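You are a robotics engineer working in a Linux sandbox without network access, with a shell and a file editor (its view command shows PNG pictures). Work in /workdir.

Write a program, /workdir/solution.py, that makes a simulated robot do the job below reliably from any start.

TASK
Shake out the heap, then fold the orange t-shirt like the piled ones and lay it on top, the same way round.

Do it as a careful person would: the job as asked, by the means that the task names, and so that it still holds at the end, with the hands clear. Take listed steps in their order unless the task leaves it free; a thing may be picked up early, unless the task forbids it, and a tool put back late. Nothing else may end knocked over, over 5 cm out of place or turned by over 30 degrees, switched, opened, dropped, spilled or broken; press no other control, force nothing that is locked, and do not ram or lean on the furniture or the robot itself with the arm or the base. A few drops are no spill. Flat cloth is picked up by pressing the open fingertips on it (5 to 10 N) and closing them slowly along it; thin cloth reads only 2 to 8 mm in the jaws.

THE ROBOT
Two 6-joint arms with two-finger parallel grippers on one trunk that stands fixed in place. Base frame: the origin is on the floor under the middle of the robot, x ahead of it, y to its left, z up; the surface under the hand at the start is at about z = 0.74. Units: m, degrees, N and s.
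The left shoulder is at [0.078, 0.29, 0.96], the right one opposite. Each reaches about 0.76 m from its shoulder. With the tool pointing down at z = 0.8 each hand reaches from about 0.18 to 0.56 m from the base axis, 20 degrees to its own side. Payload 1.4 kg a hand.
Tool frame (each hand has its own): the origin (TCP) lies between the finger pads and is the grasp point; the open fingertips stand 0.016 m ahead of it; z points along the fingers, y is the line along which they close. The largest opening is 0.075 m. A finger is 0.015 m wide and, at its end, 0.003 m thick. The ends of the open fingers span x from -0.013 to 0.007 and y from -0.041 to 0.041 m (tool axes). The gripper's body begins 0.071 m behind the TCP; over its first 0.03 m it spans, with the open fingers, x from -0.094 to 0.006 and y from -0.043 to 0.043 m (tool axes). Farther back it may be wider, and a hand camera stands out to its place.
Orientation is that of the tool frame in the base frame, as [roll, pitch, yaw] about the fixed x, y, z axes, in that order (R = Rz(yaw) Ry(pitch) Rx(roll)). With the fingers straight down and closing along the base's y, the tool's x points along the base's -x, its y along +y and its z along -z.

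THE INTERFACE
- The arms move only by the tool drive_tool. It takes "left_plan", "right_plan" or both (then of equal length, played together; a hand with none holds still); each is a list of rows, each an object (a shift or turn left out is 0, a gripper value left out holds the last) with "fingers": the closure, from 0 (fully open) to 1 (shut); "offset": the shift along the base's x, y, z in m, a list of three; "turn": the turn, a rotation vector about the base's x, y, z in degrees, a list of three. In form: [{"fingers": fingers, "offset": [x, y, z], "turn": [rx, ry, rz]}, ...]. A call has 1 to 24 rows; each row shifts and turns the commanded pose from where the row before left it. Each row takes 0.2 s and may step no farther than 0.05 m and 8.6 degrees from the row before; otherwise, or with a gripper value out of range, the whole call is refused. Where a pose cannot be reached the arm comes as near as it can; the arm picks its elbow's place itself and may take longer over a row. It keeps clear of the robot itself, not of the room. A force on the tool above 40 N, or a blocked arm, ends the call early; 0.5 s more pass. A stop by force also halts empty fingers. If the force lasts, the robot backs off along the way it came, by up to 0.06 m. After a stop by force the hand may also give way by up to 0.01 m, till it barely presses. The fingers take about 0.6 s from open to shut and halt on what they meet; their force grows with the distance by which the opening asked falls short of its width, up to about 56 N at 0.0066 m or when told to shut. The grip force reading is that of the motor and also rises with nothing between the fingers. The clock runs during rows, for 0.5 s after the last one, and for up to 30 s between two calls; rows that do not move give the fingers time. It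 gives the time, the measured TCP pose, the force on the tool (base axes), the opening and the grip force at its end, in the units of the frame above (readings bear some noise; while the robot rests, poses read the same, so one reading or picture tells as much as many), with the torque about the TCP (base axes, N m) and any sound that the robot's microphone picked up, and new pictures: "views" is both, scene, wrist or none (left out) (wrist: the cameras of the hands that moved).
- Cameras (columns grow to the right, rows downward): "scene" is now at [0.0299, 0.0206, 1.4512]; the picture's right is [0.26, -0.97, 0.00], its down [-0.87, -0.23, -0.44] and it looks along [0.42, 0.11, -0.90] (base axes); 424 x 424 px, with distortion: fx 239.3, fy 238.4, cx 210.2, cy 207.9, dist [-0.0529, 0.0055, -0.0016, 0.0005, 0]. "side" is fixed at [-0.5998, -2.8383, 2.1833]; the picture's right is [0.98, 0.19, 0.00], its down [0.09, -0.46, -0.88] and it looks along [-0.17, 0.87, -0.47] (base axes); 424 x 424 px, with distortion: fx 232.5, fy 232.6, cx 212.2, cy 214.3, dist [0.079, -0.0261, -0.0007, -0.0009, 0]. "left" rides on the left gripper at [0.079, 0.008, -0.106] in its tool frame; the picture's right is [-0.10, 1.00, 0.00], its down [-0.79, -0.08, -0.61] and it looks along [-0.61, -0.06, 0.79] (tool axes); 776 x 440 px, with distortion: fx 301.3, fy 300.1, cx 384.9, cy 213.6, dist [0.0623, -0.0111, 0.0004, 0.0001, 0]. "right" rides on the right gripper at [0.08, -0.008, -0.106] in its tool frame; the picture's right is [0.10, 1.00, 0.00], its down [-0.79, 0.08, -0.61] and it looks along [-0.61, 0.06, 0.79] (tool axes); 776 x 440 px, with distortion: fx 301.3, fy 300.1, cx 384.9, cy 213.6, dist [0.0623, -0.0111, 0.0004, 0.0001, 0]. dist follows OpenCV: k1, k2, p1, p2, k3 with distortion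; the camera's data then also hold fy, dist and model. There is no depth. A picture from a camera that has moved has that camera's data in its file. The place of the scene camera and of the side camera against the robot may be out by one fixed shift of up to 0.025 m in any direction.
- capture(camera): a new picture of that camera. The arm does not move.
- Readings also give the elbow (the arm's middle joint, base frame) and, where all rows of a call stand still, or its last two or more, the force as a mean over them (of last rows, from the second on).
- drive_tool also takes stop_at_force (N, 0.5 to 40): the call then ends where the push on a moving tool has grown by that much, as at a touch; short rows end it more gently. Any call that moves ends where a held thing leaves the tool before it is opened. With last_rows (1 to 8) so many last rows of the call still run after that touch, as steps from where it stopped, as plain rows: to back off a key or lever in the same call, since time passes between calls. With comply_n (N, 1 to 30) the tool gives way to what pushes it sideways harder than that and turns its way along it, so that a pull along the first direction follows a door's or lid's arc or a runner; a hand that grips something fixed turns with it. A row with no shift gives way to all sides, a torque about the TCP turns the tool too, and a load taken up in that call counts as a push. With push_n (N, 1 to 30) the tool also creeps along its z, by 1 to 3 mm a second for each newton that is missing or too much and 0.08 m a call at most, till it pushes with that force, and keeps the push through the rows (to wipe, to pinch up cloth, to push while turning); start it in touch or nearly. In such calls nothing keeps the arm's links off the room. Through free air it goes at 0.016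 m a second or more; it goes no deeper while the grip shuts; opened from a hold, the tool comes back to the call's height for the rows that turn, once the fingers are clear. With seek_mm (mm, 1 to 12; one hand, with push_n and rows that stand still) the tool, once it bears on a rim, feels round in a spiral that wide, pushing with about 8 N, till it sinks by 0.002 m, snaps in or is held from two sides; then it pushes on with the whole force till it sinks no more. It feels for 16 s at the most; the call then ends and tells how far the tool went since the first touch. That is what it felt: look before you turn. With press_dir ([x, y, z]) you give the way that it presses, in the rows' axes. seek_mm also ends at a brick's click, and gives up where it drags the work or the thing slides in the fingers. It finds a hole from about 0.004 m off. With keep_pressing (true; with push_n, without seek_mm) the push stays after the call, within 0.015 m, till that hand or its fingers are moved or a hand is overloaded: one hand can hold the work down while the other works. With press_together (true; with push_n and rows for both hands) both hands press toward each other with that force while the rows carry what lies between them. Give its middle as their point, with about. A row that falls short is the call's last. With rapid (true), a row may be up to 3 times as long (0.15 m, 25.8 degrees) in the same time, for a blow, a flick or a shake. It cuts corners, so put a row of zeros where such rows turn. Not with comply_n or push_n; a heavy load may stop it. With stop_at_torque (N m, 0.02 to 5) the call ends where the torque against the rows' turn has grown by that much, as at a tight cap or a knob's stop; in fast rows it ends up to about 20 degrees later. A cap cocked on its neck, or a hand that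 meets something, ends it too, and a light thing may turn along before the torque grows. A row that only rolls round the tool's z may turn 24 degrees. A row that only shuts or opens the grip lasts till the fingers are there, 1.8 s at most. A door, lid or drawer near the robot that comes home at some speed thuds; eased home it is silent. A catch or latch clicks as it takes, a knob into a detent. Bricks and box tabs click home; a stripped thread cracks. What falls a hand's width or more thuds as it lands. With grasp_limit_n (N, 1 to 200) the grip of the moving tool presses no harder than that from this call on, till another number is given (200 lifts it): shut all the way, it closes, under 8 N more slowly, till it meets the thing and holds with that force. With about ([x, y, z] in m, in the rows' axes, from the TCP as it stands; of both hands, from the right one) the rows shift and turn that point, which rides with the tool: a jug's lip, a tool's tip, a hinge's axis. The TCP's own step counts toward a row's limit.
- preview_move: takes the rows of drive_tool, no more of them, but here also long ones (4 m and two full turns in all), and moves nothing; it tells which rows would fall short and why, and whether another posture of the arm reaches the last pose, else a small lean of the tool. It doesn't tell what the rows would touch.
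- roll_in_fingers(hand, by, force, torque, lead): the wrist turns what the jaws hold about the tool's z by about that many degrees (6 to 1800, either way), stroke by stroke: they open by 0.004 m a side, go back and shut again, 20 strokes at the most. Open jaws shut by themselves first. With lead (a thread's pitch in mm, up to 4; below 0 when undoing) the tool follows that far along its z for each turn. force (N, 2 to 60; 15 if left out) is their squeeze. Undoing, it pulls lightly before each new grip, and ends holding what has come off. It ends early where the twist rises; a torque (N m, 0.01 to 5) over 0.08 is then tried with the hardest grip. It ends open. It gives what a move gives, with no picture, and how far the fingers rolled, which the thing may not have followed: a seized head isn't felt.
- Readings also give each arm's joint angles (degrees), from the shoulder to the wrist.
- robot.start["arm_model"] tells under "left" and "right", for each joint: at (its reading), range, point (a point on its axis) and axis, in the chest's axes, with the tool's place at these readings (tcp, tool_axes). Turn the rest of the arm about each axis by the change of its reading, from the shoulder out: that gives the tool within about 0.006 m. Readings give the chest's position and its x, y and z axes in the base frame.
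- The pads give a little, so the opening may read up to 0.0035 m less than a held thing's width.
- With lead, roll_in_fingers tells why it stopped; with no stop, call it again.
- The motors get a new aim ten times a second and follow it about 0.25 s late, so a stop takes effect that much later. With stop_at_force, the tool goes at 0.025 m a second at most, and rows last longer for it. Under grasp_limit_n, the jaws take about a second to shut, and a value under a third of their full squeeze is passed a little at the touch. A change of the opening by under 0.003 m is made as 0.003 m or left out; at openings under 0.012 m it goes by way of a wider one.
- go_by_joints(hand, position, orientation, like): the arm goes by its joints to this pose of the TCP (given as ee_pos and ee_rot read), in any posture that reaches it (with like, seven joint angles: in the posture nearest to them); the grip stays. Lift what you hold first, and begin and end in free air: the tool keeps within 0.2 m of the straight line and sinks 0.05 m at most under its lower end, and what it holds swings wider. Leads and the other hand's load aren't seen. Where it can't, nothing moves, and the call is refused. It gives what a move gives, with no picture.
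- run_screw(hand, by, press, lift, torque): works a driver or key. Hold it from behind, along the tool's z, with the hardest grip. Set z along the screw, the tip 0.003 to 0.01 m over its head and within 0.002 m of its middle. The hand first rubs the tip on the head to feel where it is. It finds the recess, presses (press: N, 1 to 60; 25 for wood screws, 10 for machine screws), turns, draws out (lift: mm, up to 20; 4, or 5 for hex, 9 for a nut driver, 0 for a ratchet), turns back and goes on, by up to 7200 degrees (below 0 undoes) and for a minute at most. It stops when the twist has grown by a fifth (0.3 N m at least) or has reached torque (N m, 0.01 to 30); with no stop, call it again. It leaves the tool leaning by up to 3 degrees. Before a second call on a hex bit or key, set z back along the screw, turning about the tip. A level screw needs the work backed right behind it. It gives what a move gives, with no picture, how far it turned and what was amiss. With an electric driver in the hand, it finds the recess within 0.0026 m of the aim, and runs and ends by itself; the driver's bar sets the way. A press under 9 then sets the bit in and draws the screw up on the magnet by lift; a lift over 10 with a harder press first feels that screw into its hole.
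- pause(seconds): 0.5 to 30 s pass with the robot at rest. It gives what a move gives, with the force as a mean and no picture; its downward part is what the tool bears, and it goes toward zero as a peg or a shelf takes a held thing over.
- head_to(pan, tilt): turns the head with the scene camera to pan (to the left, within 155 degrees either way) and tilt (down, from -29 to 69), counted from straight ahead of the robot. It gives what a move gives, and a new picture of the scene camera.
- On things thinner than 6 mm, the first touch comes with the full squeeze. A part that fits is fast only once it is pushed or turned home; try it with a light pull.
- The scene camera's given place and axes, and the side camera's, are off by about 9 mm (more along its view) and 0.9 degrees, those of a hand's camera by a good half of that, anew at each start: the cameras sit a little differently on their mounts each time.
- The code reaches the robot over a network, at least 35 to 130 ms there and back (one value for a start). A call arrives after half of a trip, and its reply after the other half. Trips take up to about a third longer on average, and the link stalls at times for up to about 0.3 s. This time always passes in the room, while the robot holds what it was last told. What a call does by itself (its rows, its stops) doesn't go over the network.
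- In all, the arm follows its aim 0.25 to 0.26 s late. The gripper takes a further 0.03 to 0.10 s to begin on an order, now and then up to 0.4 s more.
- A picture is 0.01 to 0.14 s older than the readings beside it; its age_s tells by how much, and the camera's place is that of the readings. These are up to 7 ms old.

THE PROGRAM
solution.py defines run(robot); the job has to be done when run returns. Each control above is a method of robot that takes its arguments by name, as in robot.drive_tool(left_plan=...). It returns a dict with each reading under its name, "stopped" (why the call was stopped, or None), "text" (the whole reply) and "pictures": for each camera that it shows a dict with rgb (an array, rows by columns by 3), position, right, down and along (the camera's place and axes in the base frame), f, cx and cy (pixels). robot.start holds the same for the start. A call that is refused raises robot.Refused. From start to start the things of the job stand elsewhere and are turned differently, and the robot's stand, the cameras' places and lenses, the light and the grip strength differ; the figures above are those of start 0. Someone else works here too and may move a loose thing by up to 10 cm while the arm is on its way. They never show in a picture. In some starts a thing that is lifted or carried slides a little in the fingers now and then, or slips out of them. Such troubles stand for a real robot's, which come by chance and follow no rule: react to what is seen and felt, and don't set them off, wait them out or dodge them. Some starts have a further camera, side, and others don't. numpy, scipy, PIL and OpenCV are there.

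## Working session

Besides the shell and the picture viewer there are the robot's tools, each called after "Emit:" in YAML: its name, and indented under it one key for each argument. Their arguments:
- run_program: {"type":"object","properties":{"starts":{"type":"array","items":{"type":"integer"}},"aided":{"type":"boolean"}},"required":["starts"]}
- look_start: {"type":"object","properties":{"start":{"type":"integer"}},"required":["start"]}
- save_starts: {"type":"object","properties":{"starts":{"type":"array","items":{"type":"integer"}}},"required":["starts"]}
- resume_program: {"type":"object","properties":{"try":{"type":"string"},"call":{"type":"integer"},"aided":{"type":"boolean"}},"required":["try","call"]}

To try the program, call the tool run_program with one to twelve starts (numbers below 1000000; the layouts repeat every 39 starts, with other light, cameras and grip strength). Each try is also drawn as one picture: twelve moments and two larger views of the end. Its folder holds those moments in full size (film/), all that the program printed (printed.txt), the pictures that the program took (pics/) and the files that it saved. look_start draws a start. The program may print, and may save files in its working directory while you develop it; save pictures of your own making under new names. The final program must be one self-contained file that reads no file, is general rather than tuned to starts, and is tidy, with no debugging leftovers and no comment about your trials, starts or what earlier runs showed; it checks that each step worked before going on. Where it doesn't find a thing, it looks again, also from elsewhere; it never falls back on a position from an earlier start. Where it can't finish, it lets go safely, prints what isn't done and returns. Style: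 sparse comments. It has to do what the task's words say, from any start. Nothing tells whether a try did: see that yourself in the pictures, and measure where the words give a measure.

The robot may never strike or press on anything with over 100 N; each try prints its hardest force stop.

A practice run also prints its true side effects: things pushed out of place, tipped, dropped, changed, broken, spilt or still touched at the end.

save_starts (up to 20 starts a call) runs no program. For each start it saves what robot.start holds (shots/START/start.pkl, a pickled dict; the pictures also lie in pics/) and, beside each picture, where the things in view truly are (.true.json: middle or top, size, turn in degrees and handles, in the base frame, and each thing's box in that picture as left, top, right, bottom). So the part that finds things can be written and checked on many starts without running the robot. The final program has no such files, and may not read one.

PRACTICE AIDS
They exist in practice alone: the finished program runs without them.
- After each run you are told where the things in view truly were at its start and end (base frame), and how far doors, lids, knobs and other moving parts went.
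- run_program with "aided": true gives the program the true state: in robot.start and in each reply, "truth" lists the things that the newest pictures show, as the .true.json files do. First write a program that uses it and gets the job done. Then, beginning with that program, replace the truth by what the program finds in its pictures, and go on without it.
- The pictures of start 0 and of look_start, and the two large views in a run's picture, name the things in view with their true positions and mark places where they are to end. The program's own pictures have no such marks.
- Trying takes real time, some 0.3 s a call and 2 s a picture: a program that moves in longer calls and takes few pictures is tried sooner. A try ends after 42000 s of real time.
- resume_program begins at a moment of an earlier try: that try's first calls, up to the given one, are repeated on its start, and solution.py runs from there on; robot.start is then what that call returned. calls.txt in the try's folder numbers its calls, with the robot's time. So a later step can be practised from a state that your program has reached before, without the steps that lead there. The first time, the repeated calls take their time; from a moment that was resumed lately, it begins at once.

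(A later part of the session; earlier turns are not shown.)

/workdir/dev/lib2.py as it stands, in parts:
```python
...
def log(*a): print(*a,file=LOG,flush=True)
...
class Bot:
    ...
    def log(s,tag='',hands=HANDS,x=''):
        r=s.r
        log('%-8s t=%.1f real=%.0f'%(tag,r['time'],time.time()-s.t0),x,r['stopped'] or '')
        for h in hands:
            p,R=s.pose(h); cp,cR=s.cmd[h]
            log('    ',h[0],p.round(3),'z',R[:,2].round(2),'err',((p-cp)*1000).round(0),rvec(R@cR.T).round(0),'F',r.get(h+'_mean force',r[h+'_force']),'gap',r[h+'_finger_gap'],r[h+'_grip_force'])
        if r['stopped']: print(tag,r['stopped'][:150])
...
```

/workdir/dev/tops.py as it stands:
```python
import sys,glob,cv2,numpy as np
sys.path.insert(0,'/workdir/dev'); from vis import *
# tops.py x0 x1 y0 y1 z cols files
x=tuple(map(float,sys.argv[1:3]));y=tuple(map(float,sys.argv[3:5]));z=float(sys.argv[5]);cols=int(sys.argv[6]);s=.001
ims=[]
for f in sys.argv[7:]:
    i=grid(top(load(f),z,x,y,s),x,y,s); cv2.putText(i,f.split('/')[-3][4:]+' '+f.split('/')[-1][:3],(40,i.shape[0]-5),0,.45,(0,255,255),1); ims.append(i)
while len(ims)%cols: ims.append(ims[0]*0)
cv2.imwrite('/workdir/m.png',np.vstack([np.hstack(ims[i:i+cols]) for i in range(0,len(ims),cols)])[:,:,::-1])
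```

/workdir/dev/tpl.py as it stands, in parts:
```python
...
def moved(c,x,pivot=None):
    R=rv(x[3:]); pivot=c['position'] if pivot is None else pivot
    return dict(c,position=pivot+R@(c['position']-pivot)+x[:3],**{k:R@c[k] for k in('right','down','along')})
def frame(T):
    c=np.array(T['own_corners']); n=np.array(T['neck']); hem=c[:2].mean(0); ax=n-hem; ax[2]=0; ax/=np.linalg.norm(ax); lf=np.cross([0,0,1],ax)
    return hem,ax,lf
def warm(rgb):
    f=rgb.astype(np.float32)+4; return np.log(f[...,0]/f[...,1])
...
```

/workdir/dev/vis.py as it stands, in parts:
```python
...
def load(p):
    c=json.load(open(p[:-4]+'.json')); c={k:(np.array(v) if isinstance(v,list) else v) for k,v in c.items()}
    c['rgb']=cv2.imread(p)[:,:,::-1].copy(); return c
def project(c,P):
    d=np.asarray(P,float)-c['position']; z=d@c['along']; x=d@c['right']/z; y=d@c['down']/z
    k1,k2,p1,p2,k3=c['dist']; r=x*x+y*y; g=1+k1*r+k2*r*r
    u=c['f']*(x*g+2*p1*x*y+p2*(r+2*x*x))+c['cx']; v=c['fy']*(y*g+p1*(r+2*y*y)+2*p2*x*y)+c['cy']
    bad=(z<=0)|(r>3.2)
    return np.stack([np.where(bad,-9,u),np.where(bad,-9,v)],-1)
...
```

View /workdir/m.png

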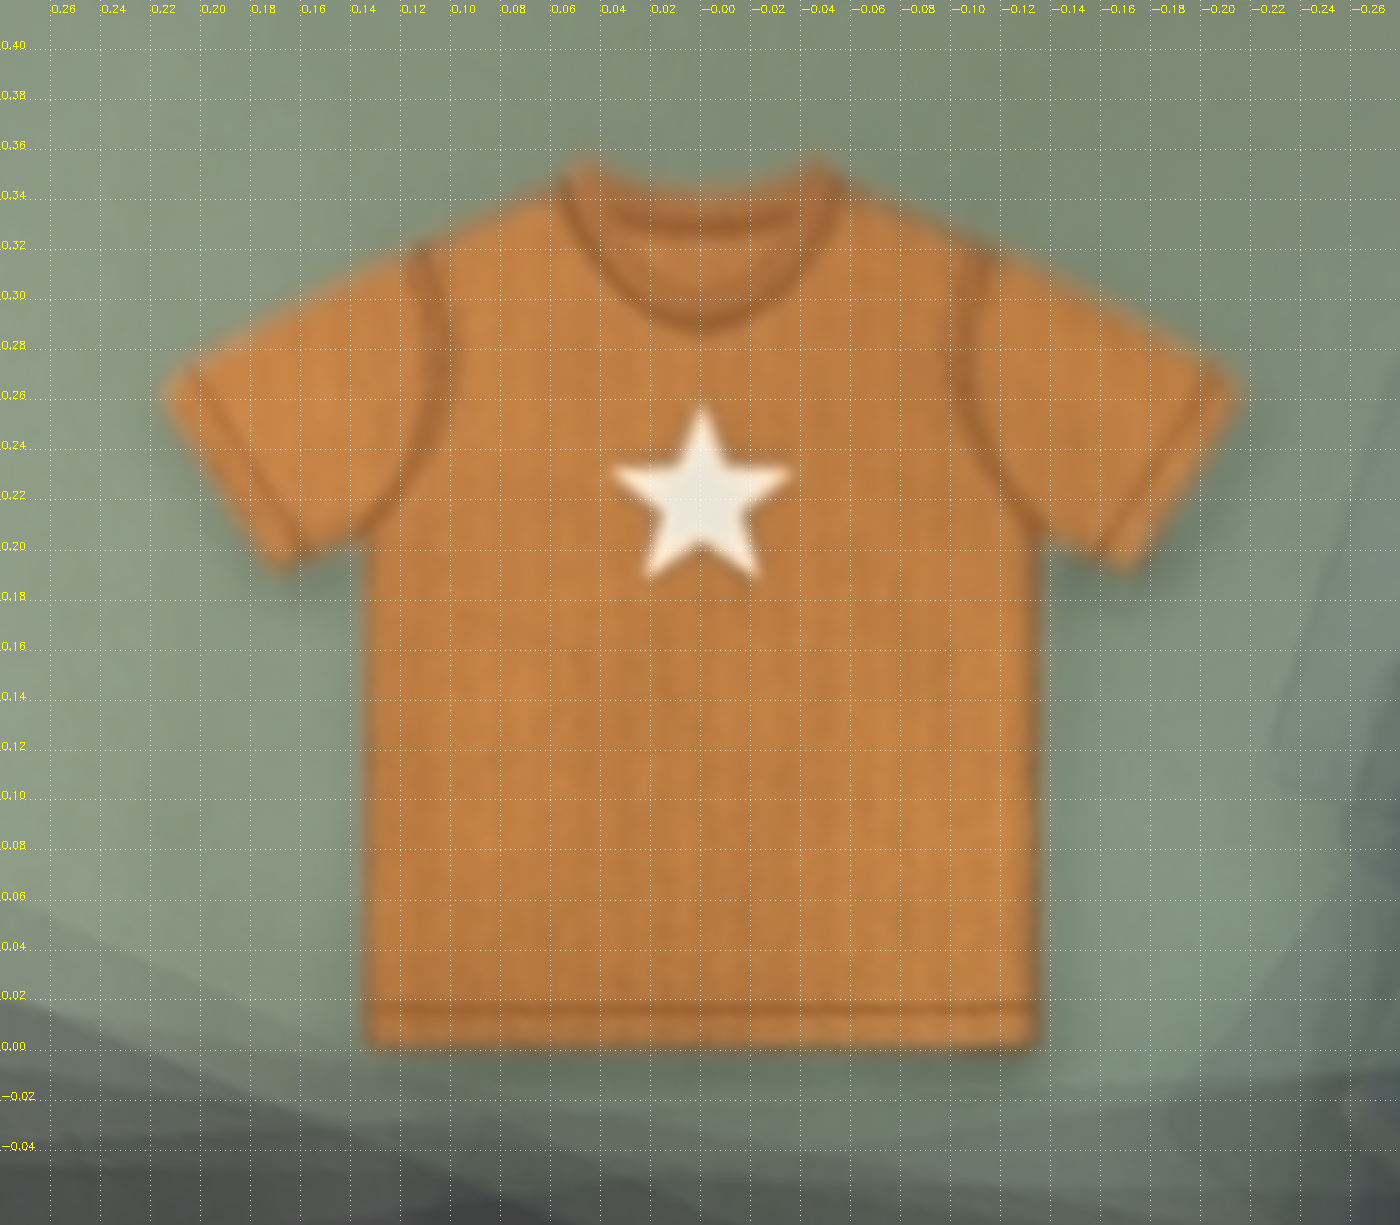

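```bash
cd /workdir; cat > dev/wfit.py <<'E'
import pickle,numpy as np,cv2,sys,glob
sys.path.insert(0,'/workdir/dev'); from vis import project; from tpl import *
from scipy.spatial.transform import Rotation as Rot
half=[(.135,0),(.135,.204),(.169,.189),(.216,.264),(.113,.322),(.056,.349),(.047,.36),(.025,.348)]
OUT=np.array(half+[(0,.344)]+[(-u,v) for u,v in half[::-1]])
a=np.radians(np.arange(10)*36); r=np.where(np.arange(10)%2,.016,.04); STAR=np.c_[r*np.sin(a),.219+r*np.cos(a)]
def along(poly,step):
    P=[];N=[]
    for a,b in zip(poly,np.roll(poly,-1,0)):
        L=np.linalg.norm(b-a); n=max(1,int(L/step)); t=(np.arange(n)+.5)/n
        P+=list(a+np.outer(t,b-a)); N+=[np.array([b[1]-a[1],a[0]-b[0]])/L]*n
    return np.array(P),np.array(N)
def back(c,uv,z):
    K=np.array([[c['f'],0,c['cx']],[0,c['fy'],c['cy']],[0,0,1]]); xy=cv2.undistortPoints(np.asarray(uv,float).reshape(-1,1,2),K,np.array(c['dist']))[:,0]
    d=xy[:,:1]*c['right']+xy[:,1:]*c['down']+c['along']
    return c['position']+d*((z-c['position'][2])/d[:,2])[:,None]
def crossings(c,P,N,reach):
    t=np.linspace(-reach,reach,41); uv=project(c,P[:,None]+N[:,None]*t[:,None]); 
    f=cv2.GaussianBlur(c['rgb'].astype(np.float32),(0,0),.8)+3
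    s=cv2.remap(f,*uv.astype(np.float32).transpose(2,0,1),cv2.INTER_LINEAR,borderValue=(np.nan,)*3)
    w=np.clip(np.log(s[...,0]/s[...,1]),0,.36); g=np.nan_to_num(w[:,:-4]-w[:,4:]); k=g.argmax(1); i=np.arange(len(P))
    out=s[i,np.minimum(k+6,40)]; ok=(g[i,k]>.15)&(k>1)&(k<35)&((out[:,1]>1.07*out[:,0])|(out[:,1]>130))
    win=np.clip(k[:,None]+np.arange(-2,3),0,36); gw=np.maximum(g[i[:,None],win],0)**2; tt=(gw*t[win+2]).sum(1)/(gw.sum(1)+1e-9)
    return ok,project(c,P+N*tt[:,None])
def fit(c,P,N,pivot,x=np.zeros(6)):
    for reach in (.035,.025,.015,.008,.005):
        ok,uv=crossings(moved(c,x,pivot),P,N,reach)
        if ok.sum()<10: return x,0,0,np.ones(6)
        def res(x):
            m=moved(c,x,pivot); q=back(m,uv[ok],P[ok,2]); rng=np.linalg.norm(P[ok]-m['position'],axis=1)
            return np.r_[((q-P[ok])*N[ok]).sum(1)/(.0007+.006*rng**2/(m['position'][2]-.745)),x/[.02,.02,.02,6,6,6]]
        o=least_squares(res,x,x_scale=[.01]*3+[1]*3,loss='soft_l1'); x=o.x
    return x,ok.sum(),np.median(abs(o.fun)),np.sqrt(np.diag(np.linalg.inv(o.jac.T@o.jac)))
def tips(c,tip,R,gap):
    out=[]
    g=cv2.GaussianBlur(c['rgb'].astype(np.float32),(0,0),.7)
    for s in(-1,1):
        u,v=project(c,tip+R@[.002,s*gap/2,0]).round().astype(int)
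        w=g[v-40:v+40,u-30:u+30]; bg=np.median(w[:8].reshape(-1,3),0); fg=np.array([62,60,60.])
        m=(w.max(-1)<.62*bg.max())&(abs(np.log(w[...,0]/w[...,1]))<.15)
        n,L=cv2.connectedComponents(m.astype(np.uint8)); ls=L[-1][L[-1]>0]
        if not len(ls): return None
        m=L==np.bincount(ls).argmax(); r=np.argmax(m.any(1)); out.append((u-30+np.nonzero(m[r:r+3])[1].mean(),v-40+r))
    return np.array(out)
if __name__=='__main__':
  np.set_printoptions(precision=1,suppress=True,linewidth=200)
  for f in sorted(glob.glob('runs/017*/data.pkl')):
    D=pickle.load(open(f,'rb')); print(f)
    for h in('left','right'):
      for tag,r in D[2:-1]:
        if h not in r['pictures']: continue
        T=[t for t in r['truth'] if 'orange' in t['name']]
        if not T: continue
        hem,ax,lf=frame(T[0]); p,n=map(np.vstack,zip(along(OUT,.008),along(STAR,.005)))
        P=hem+p[:,:1]*lf+p[:,1:]*ax; P[:,2]=np.where(np.arange(len(p))<len(along(OUT,.008)[0]),.744,.747); N=n[:,:1]*lf+n[:,1:]*ax
        c=r['pictures'][h]; R=Rot.from_euler('xyz',r[h+'_ee_rot'],degrees=True).as_matrix(); tip=np.array(r[h+'_ee_pos'])+.016*R[:,2]
        x,n,e,sd=fit(c,P,N,tip)
        if n<25 or sd[:2].max()>.004: continue
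        t=tips(c,tip,R,r[h+'_finger_gap']); s=''
        if t is not None:
            K=np.array([[c['f'],0,c['cx']],[0,c['fy'],c['cy']],[0,0,1]]); xy=cv2.undistortPoints(t.reshape(-1,1,2),K,np.array(c['dist']))[:,0]
            d=xy[:,:1]*c['right']+xy[:,1:]*c['down']+c['along']; d=d@R; o=(c['position']-tip)@R
            q=o+d*(-o[2]/d[:,2:]); s=np.r_[q.mean(0)[:2],abs(q[0,1]-q[1,1])-r[h+'_finger_gap']]*1e3
        print('  ',h[0],'%-6s'%tag,'d',x[:3]*1e3,'tool',x[:3]@R*1e3,'rot',x[3:],'n',n,'e %.1f'%e,'sd',sd[:3]*1e3,'tips',s)
E
python3 dev/wfit.py 2>&1 | head -120
```

```text
runs/017_start10/data.pkl
   l low    d [ 9.  -0.3 -9.7] tool [-10.2  -1.9   8.2] rot [0.6 0.1 2.1] n 49 e 0.2 sd [1.  1.1 0.8] tips [ 4.4 -0.6  8.7]
   l mid    d [ 0.6  0.  -1.9] tool [0.4 0.6 1.9] rot [-2.7 -3.   2.7] n 43 e 0.0 sd [1.2 1.6 1.6] tips [ 1.5 -1.3  6.9]
   l midp   d [ 3.7 -2.9 -3.5] tool [-2.5  3.2  4.2] rot [ 0.2 -2.9  2.5] n 40 e 0.4 sd [1.6 1.8 1.7] tips [-2.5 -2.1 11.4]
   l line   d [ 0.7  2.5 -0.5] tool [ 2.3  1.2 -0.2] rot [-1.2 -2.9  2.7] n 39 e 0.1 sd [2.3 3.8 1.4] tips [ 2.2 -1.7  5.9]
   r mid    d [-3.9  3.1 -5.6] tool [-1.6  3.4  6.5] rot [ 0.6  1.6 -2.5] n 26 e 0.1 sd [1.8 4.  3.5] tips [7.8 0.2 6.5]
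runs/017_start15/data.pkl
   l low    d [ 7.4  5.8 -2. ] tool [-7.4  6.1  0.7] rot [0.8 5.8 1.6] n 40 e 0.2 sd [1.2 3.1 0.9] tips [3.6 2.8 5. ]
   l hem    d [ 1.2  1.8 -0. ] tool [-1.1  1.8 -0.3] rot [-0.4  0.7  1.4] n 45 e 0.0 sd [ 3.   4.  15.1] tips [4.  2.6 4.1]
   l mid    d [-2.4 -0.7 -8.5] tool [ 1.4 -2.5  8.4] rot [-1.3  1.1  2.3] n 42 e 0.1 sd [1.1 3.5 4.6] tips [4.5 1.5 4.7]
   l midp   d [-0.   3.7 -0. ] tool [ 3.5 -0.1 -0.9] rot [0.8 3.4 1. ] n 39 e 0.2 sd [0.9 1.3 1.6] tips [4.2 1.3 4.9]
   r mid    d [-8.3  0.5  7.5] tool [-2.8  8.2 -7.1] rot [ 1.2 -3.4 -1.4] n 42 e 0.1 sd [1.5 2.3 1.5] tips [ 7.2 -6.1  2.3]
   r midp   d [-6.4  3.2  7.2] tool [-5.   6.7 -5.7] rot [-1.8 -3.6 -0.9] n 44 e 0.2 sd [1.1 1.1 1.1] tips 
   r line   d [6.9 0.3 2.3] tool [-1.5  6.4 -3.1] rot [ 2.1 -2.1 -0.6] n 44 e 0.3 sd [2.  1.4 1.2] tips 
   r linep  d [10.3  2.4  9. ] tool [ 1.8 10.1 -9.3] rot [ 0.1 -2.2 -1.4] n 45 e 0.2 sd [0.7 0.9 1.1] tips 
runs/017_start19/data.pkl
   l low    d [ 7.5  7.1 -1. ] tool [-8.6  5.9 -0.5] rot [-1.4  5.4 -1.9] n 43 e 0.3 sd [1.1 3.1 1. ] tips [ 8.2 -0.9  4.2]
   l hem    d [4.4 4.9 1.4] tool [-4.8  4.2 -2.2] rot [-0.7  0.5 -1.8] n 48 e 0.0 sd [ 2.5  3.4 14.1] tips [ 8.4 -1.4  3.4]
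   l mid    d [1.3 0.3 1.4] tool [-0.3  1.3 -1.4] rot [-3.8  0.4 -1.9] n 43 e 0.0 sd [1.1 2.1 1.7] tips [ 6.1 -1.2  3.9]
   l midp   d [ 3.6 -2.4  1.9] tool [-3.3  3.2 -1.2] rot [-0.6  0.7 -1.9] n 43 e 0.1 sd [0.8 1.1 1.2] tips [ 5.3 -1.2  4.4]
   r linep  d [10.9  0.3 11. ] tool [  2.4  10.4 -11.2] rot [1.6 4.2 1.6] n 31 e 0.3 sd [1.1 1.2 2.1] tips [-4.5  4.   7. ]
runs/017_start3/data.pkl
   l mid    d [ 5.8  5.7 12.9] tool [  3.    5.  -14.1] rot [-1.6 -2.6  0.5] n 30 e 0.2 sd [1.3 2.3 1.4] tips [ 6.4 -4.2  1. ]
   l midp   d [ 6.8  1.8 14.5] tool [ -1.    6.1 -14.9] rot [-1.9 -2.5 -0.3] n 31 e 0.2 sd [1.  1.  1.5] tips [-1.7 -5.6 10.1]
runs/017_start4/data.pkl
   l low    d [ 7.   7.9 -7.3] tool [-10.6   4.6   5.5] rot [0.6 2.9 0.1] n 26 e 0.2 sd [1.8 1.6 1.5] tips [-3.7 -0.5 15.3]
   r mid    d [ 6.4  4.8 12.6] tool [ -6.1  -7.9 -11.1] rot [ 3.2 -3.7  3.9] n 38 e 0.1 sd [1.6 3.4 1.9] tips [ 4.6 -0.   2. ]
   r midp   d [4.9 7.  5.5] tool [-6.3 -7.  -3.9] rot [ 1.7 -3.5  4.5] n 36 e 0.2 sd [0.8 1.1 1.4] tips [ 2.9 -0.4  3.2]
runs/017_start5/data.pkl
   r line   d [-2.3  2.5  4.7] tool [ 5.  -0.9 -2.9] rot [ 1.8 -4.5  3.3] n 31 e 0.2 sd [1.7 1.5 2.2] tips [ 5.5 -0.5  3. ]
   r linep  d [0.7 1.5 8.2] tool [ 4.2  1.1 -7.1] rot [ 2.9 -3.1  3.3] n 32 e 0.1 sd [0.9 0.9 1.9] tips [5.1 0.1 3.6]
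runs/017_start7/data.pkl
   l low    d [7.6 2.8 3. ] tool [-7.4 -0.3 -4.4] rot [-1.6 -0.3 -1.1] n 33 e 0.1 sd [3.8 2.  6.4] tips 
runs/017_start9/data.pkl
```

```bash
cd /workdir; python3 - <<'E'
s=open('dev/wfit.py').read()
s=s.replace("ok=(g[i,k]>.15)&(k>1)&(k<35)&((out[:,1]>1.07*out[:,0])|(out[:,1]>130))",
"e=uv[i,k+2]; ok=(g[i,k]>.15)&(k>1)&(k<35)\n    if c['rgb'].shape[1]>500: ok&=e[:,1]<165+np.maximum(abs(e[:,0]-c['cx'])-125,0)*1.1")
s=s.replace("along(OUT,.008)","along(OUT,.005)").replace("along(STAR,.005)","along(STAR,.004)")
s=s.replace("if n<25 or sd[:2].max()>.004: continue","""ok,uv=crossings(moved(c,x,tip),P,N,.005); OBS.append((f,h,tag,r,P[ok],N[ok],uv[ok],tip,R,x))
        if n<25 or sd[:2].max()>.004: print('  ',h[0],tag,'skip',n,sd*1e3); continue""")
s=s.replace("  np.set_printoptions","  OBS=[]\n  np.set_printoptions")
s+="  pickle.dump(OBS,open('/tmp/obs.pkl','wb'))\n"
open('dev/wfit.py','w').write(s)
E
python3 dev/wfit.py 2>&1 | cut -c1-150 | head -60
```

```text
runs/017_start10/data.pkl
   l high skip 24 [  15.1   15.8    3.4 3333.9 4214.7  591.8]
   l low    d [ 8.5 -0.3 -9.9] tool [-9.8 -1.9  8.5] rot [0.5 0.4 2.2] n 81 e 0.2 sd [0.7 1.  0.6] tips [ 4.4 -0.6  8.7]
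   l hem skip 67 [   1.2    4.2   12.9 3986.3 1852.6  283.6]
   l mid    d [ 0.6 -0.7 -2.4] tool [-0.1  0.5  2.5] rot [-1.6 -3.   2.9] n 83 e 0.1 sd [0.9 0.7 0.7] tips [ 1.5 -1.3  6.9]
   l midp   d [ 3.2 -2.3 -2.6] tool [-2.1  2.7  3.1] rot [ 0.6 -2.6  2.4] n 65 e 0.3 sd [1.  1.1 0.7] tips [-2.5 -2.1 11.4]
   l line   d [ 0.2  2.  -0.4] tool [ 1.9  0.6 -0.2] rot [-0.7 -3.   2.9] n 75 e 0.1 sd [1.8 2.4 0.9] tips [ 2.2 -1.7  5.9]
   l linep  d [ 0.3  2.  -0.6] tool [1.9 0.7 0. ] rot [-0.7 -3.1  3.1] n 75 e 0.1 sd [2.1 1.7 0.9] tips [ 2.1 -1.8  6.4]
   r high skip 20 [  20.    18.7   18.9 3071.  4556.9 4285. ]
   r low skip 10 [  18.3   19.1   18.  3224.6 5278.2 3408.6]
   r hem skip 69 [   4.1    3.9   12.5 3073.7 3336.3  714.3]
   r mid    d [-4.   2.1 -5.1] tool [-0.9  3.7  5.7] rot [ 2.2  1.4 -3. ] n 76 e 0.1 sd [0.8 1.2 1.1] tips [7.8 0.2 6.5]
   r midp   d [-0.7  7.4 -7. ] tool [-4.7 -0.8  9. ] rot [ 0.   0.1 -4. ] n 71 e 0.1 sd [1.  2.9 2.4] tips 
   r line   d [-0.1 -0.3 -4.8] tool [ 1.9 -0.5  4.4] rot [ 2.7  1.6 -3.4] n 56 e 0.1 sd [2.2 1.9 1.1] tips [7.8 0.  6.3]
   r linep  d [ 0.3  0.2 -4.8] tool [ 1.3 -0.9  4.6] rot [ 2.6  1.7 -3.4] n 57 e 0.1 sd [2.  1.9 1. ] tips [ 7.9 -0.1  6.5]
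runs/017_start15/data.pkl
   l high skip 26 [  16.5   16.3   19.6 3657.1 3806.3 1554.8]
   l low    d [ 7.   6.6 -2.1] tool [-7.   6.9  0.9] rot [0.6 6.  1.6] n 80 e 0.2 sd [0.8 1.6 0.6] tips [3.6 2.8 5. ]
   l hem skip 73 [   1.6    4.3   12.5 3356.3 1713.   326.7]
   l mid    d [-2.6  4.4 -2.1] tool [ 4.7 -2.8  0.9] rot [-3.1  3.2  1.1] n 78 e 0.1 sd [0.8 1.2 1. ] tips [4.5 1.5 4.7]
   l midp   d [ 0.3  2.8 -0.8] tool [2.9 0.2 0.1] rot [0.3 3.2 1.2] n 68 e 0.2 sd [0.7 1.  1.1] tips [4.2 1.3 4.9]
   l line skip 0 [1000. 1000. 1000. 1000. 1000. 1000.]
   l linep skip 0 [1000. 1000. 1000. 1000. 1000. 1000.]
   r high skip 19 [  16.2   12.4   18.7 2822.  3798.6 1750.1]
   r low skip 39 [   5.6    5.8   12.2 2864.1 2162.7 1371.9]
   r hem skip 58 [   4.1    5.3   19.9 5903.9 5794.5  283.6]
   r mid    d [-8.2  0.5  7.5] tool [-2.8  8.1 -7. ] rot [ 1.2 -3.4 -1.4] n 71 e 0.1 sd [1.  1.5 1. ] tips [ 7.2 -6.1  2.3]
   r midp   d [-6.3  3.3  7.1] tool [-5.1  6.6 -5.6] rot [-1.6 -3.6 -0.9] n 74 e 0.2 sd [0.8 0.9 0.9] tips 
   r line   d [6.6 3.1 5.9] tool [ 2.4  7.4 -5.3] rot [-1.1 -2.5 -1.2] n 61 e 0.2 sd [1.8 1.6 1.8] tips 
   r linep  d [ 9.4  2.9 11.1] tool [  3.5   9.5 -10.9] rot [-1.4 -2.3 -1.9] n 64 e 0.2 sd [0.9 0.7 1.5] tips 
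runs/017_start19/data.pkl
   l high skip 15 [  18.6   18.    19.9 4855.4 5201.6 2343.1]
   l low    d [ 7.4  6.9 -0.9] tool [-8.4  5.7 -0.6] rot [-1.3  5.5 -1.8] n 75 e 0.2 sd [0.8 2.2 0.7] tips [ 8.2 -0.9  4.2]
   l hem skip 55 [   3.9    4.    19.8 5703.7 5893.5  758.7]
   l mid    d [ 1.5 -0.2  0.7] tool [-0.5  1.4 -0.6] rot [-3.8  0.3 -1.7] n 73 e 0.1 sd [0.9 1.4 1.1] tips [ 6.1 -1.2  3.9]
   l midp   d [ 3.6 -2.3  2.1] tool [-3.2  3.2 -1.5] rot [-0.5  0.8 -2. ] n 70 e 0.1 sd [0.7 0.9 1.1] tips [ 5.3 -1.2  4.4]
   l line skip 19 [  14.3   11.     3.  4139.6 2924.5 2022.5]
   l linep skip 11 [   7.7    5.7   11.7 4016.3 3438.1 3268.1]
   r high skip 21 [  17.7   18.8   18.9 2847.2 2695.7 2237.7]
   r low skip 0 [1000. 1000. 1000. 1000. 1000. 1000.]
   r hem skip 57 [   5.7    3.1   16.4 3004.9 5711.4 1082.4]
   r mid    d [ 0.9 -0.9 -6.5] tool [ 3.1 -0.7  5.7] rot [ 3.9  0.8 -1.5] n 78 e 0.1 sd [0.8 1.  0.9] tips [-3.   3.5  7.6]
   r midp   d [ 2.6  3.9 -6.6] tool [-1.2 -3.3  7.3] rot [ 2.1  0.1 -1.6] n 55 e 0.1 sd [1.1 3.5 3.2] tips [-4.5  4.3  9.7]
   r line   d [  0.5   4.1 -13.7] tool [-1.3 -1.6 14.2] rot [-1.4  0.4 -0.7] n 47 e 0.1 sd [1.9 3.9 6.5] tips [-3.9  2.6  7.5]
   r linep  d [9.5 0.4 9.2] tool [ 2.   9.1 -9.3] rot [2.2 3.1 0.5] n 66 e 0.3 sd [0.7 0.7 1.3] tips [-4.5  4.   7. ]
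runs/017_start3/data.pkl
   l high skip 0 [1000. 1000. 1000. 1000. 1000. 1000.]
   l low    d [3.2 0.8 6.3] tool [-1.9  1.3 -6.8] rot [ 1.2 -0.7 -0. ] n 75 e 0.2 sd [1.  2.2 0.6] tips [ 4.9 -4.2 -1.4]
   l hem skip 58 [   4.6    2.6   16.8 3126.6 5675.8  759.7]
   l mid    d [ 5.8  5.3 12.5] tool [  2.8   5.1 -13.6] rot [-0.9 -2.6  0.7] n 81 e 0.1 sd [1.  1.5 0.9] tips [ 6.4 -4.2  1. ]
   l midp   d [ 7.2  1.4 13.2] tool [ -1.    6.6 -13.5] rot [-0.8 -2.6  0.3] n 81 e 0.2 sd [0.6 0.7 0.9] tips [-1.7 -5.6 10.1]
   l line skip 0 [1000. 1000. 1000. 1000. 1000. 1000.]
   l linep skip 0 [1000. 1000. 1000. 1000. 1000. 1000.]
   r high skip 0 [1000. 1000. 1000. 1000. 1000. 1000.]
   r low skip 0 [1000. 1000. 1000. 1000. 1000. 1000.]
   r hem skip 56 [   2.3    4.7   14.7 4011.4 3533.3  418.5]
   r mid skip 67 [   2.1    4.9    6.1 2910.4 1378.9 1057.9]
   r midp   d [ 7.7  7.4 -7. ] tool [-5.9 -6.7  9.1] rot [ 1.  -2.8 -1.7] n 55 e 0.1 sd [1.8 2.6 2.8] tips [-6.5  3.9 11.4]
   r line   d [-3.5  2.9 -6.4] tool [ 1.1 -2.   7.5] rot [-0.8 -1.1 -1.1] n 71 e 0.2 sd [0.8 1.  1.2] tips [-4.4  5.9 10.9]
   r linep  d [-2.4  2.5 -2. ] tool [ 2.2 -1.1  3.2] rot [-1.2 -1.2 -1.3] n 67 e 0.2 sd [0.5 0.5 0.9] tips [-15.9   5.3  17.5]
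```

```bash
cd /workdir; python3 dev/tops.py .1 .85 -.75 .0 .742 3 $(for s in 0 1 11 14 17 7; do ls shots/$s/pics/000_scene.png; done) && python3 -c "
import cv2;i=cv2.imread('m.png');cv2.imwrite('m.png',cv2.resize(i,None,fx=.7,fy=.7,interpolation=cv2.INTER_AREA))" && echo ok
```

```text
ok
```

View /workdir/m.png

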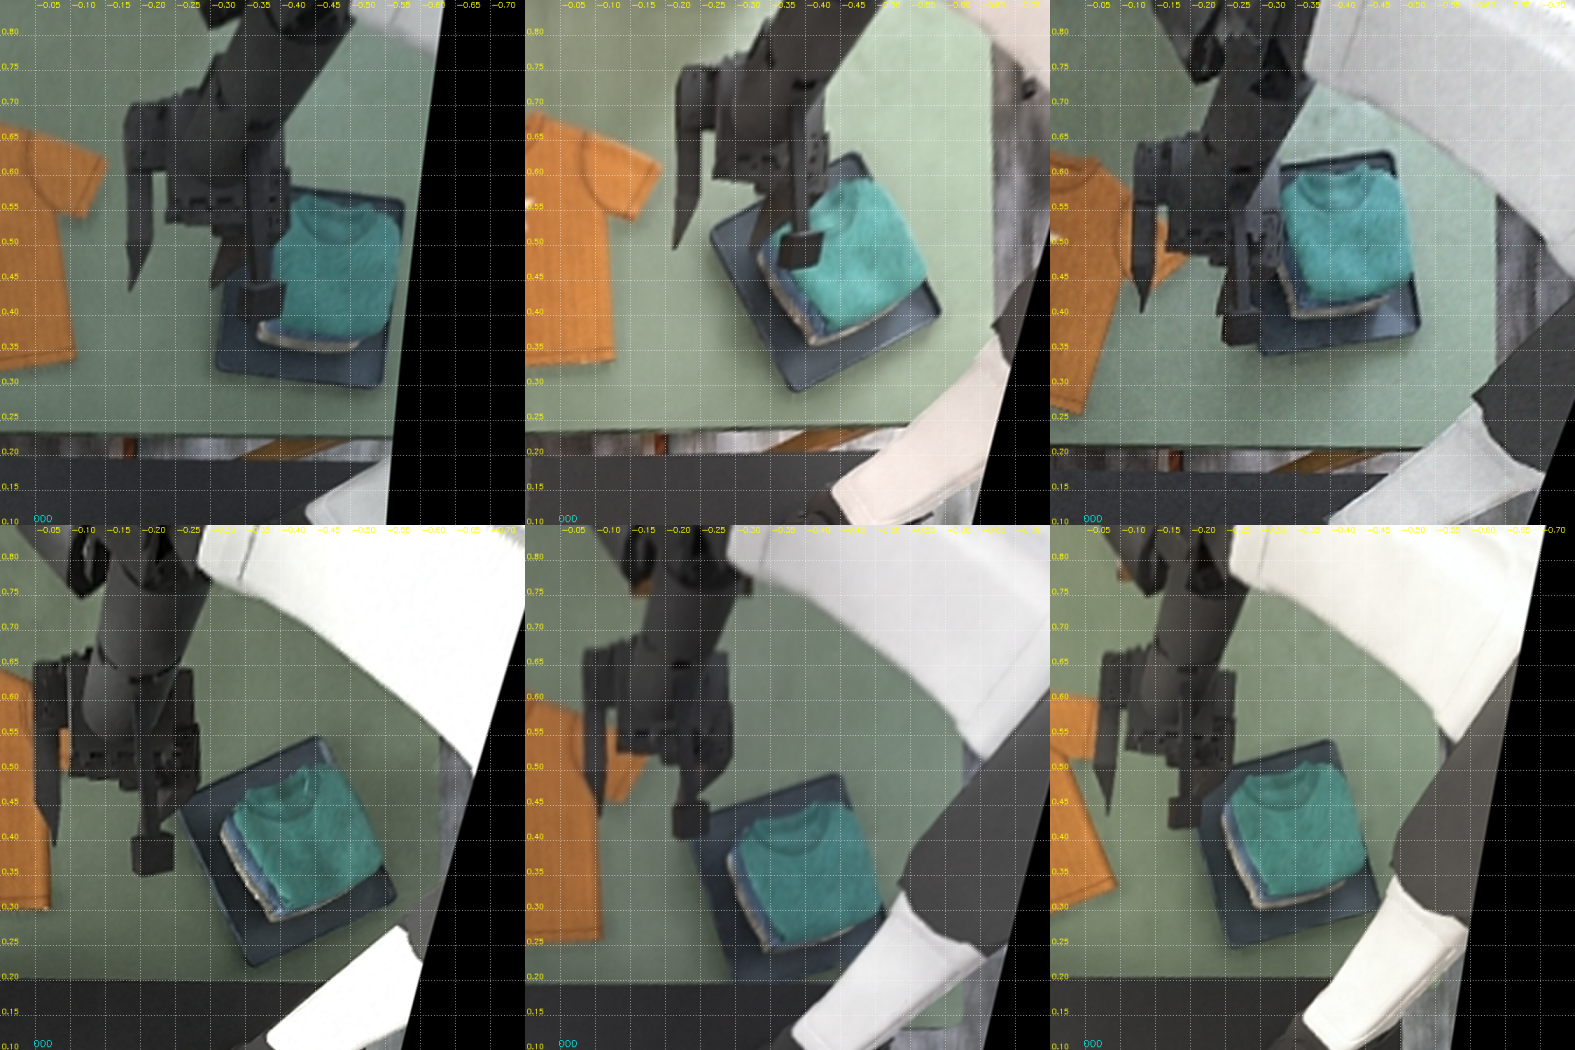

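```bash
cd /workdir; cat > /tmp/b.py <<'E'
import sys; sys.path.insert(0,'dev')
from wfit import *
acc=[];ims=[]
for f in sorted(glob.glob('runs/017*/data.pkl')):
    D=dict(pickle.load(open(f,'rb'))); T=[t for t in D['start']['truth'] if 'orange' in t['name']][0]; hem,ax,lf=frame(T)
    c=D['scene']['pictures']['scene']
    p,n=along(OUT,.005); P=hem+p[:,:1]*lf+p[:,1:]*ax; P[:,2]=.744; N=n[:,:1]*lf+n[:,1:]*ax
    x,n,e,sd=fit(c,P,N,c['position']); c=moved(c,x)
    t=[t for t in D['start']['truth'] if 'teal' in t['name']][0]; a=np.radians(t['yaw']+90); ax=np.array([np.cos(a),np.sin(a),0]); lf=np.cross([0,0,1],ax)
    U,Vv=np.meshgrid(np.arange(.14,-.14,-.001),np.arange(.14,-.14,-.001)); o=np.array(t['centre'])
    for k in range(2):
        uv=project(c,o+U[...,None]*lf+Vv[...,None]*ax).astype(np.float32); im=cv2.remap(c['rgb'],uv[...,0],uv[...,1],cv2.INTER_CUBIC)
        m=warm(im)<-.45; r,cc=np.nonzero(m); du,dv=(np.percentile(U[m],[1,99]).mean(),np.percentile(Vv[m],[.5,99.5]).mean()); 
        if k==0: print(f,x.round(3),round(du,4),round(dv,4),np.percentile(warm(im)[m],[5,50]).round(2))
        o=o+du*lf+dv*ax
    acc.append(im.astype(float)); ims.append(im)
im=cv2.resize(np.mean(acc,0).astype(np.uint8),None,fx=3,fy=3,interpolation=cv2.INTER_CUBIC)
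for u in np.arange(-.12,.13,.02): k=int((.14-u)*3000); im[::5,k]=255; im[k,::5]=255; cv2.putText(im,'%.2f'%u,(k+1,12),0,.35,(255,255,0)); cv2.putText(im,'%.2f'%u,(1,k-1),0,.35,(255,255,0))
ims.append(ims[0]*0)
cv2.imwrite('m.png',np.hstack([im,np.vstack([np.hstack(ims[i:i+3]) for i in(0,3,6)])])[:,:,::-1])
E
python3 /tmp/b.py && echo ok
```

```text
runs/017_start10/data.pkl [-0.023 -0.001  0.019 -0.239 -0.362  0.262] -0.0005 -0.002 [-0.63 -0.57]
runs/017_start15/data.pkl [ 0.007  0.005 -0.004  0.712 -0.552 -1.274] 0.001 -0.002 [-0.62 -0.57]
runs/017_start19/data.pkl [-0.014 -0.003 -0.011 -0.617  0.913 -0.091] -0.001 0.0005 [-0.55 -0.51]
runs/017_start3/data.pkl [ 0.01  -0.003 -0.011  1.471 -0.246  0.2  ] -0.002 -0.0045 [-0.62 -0.58]
runs/017_start4/data.pkl [-0.006 -0.002 -0.003  0.519  0.363  0.129] -0.004 -0.003 [-0.61 -0.56]
runs/017_start5/data.pkl [ 0.001 -0.001  0.    -0.69  -0.444  0.111] -0.003 0.0025 [-0.56 -0.51]
runs/017_start7/data.pkl [-0.024 -0.002  0.011 -0.254 -0.876  0.199] 0.001 -0.0 [-0.55 -0.51]
runs/017_start9/data.pkl [ 0.     0.002  0.     1.922 -0.508  1.114] 0.0065 -0.009 [-0.55 -0.51]
ok
```

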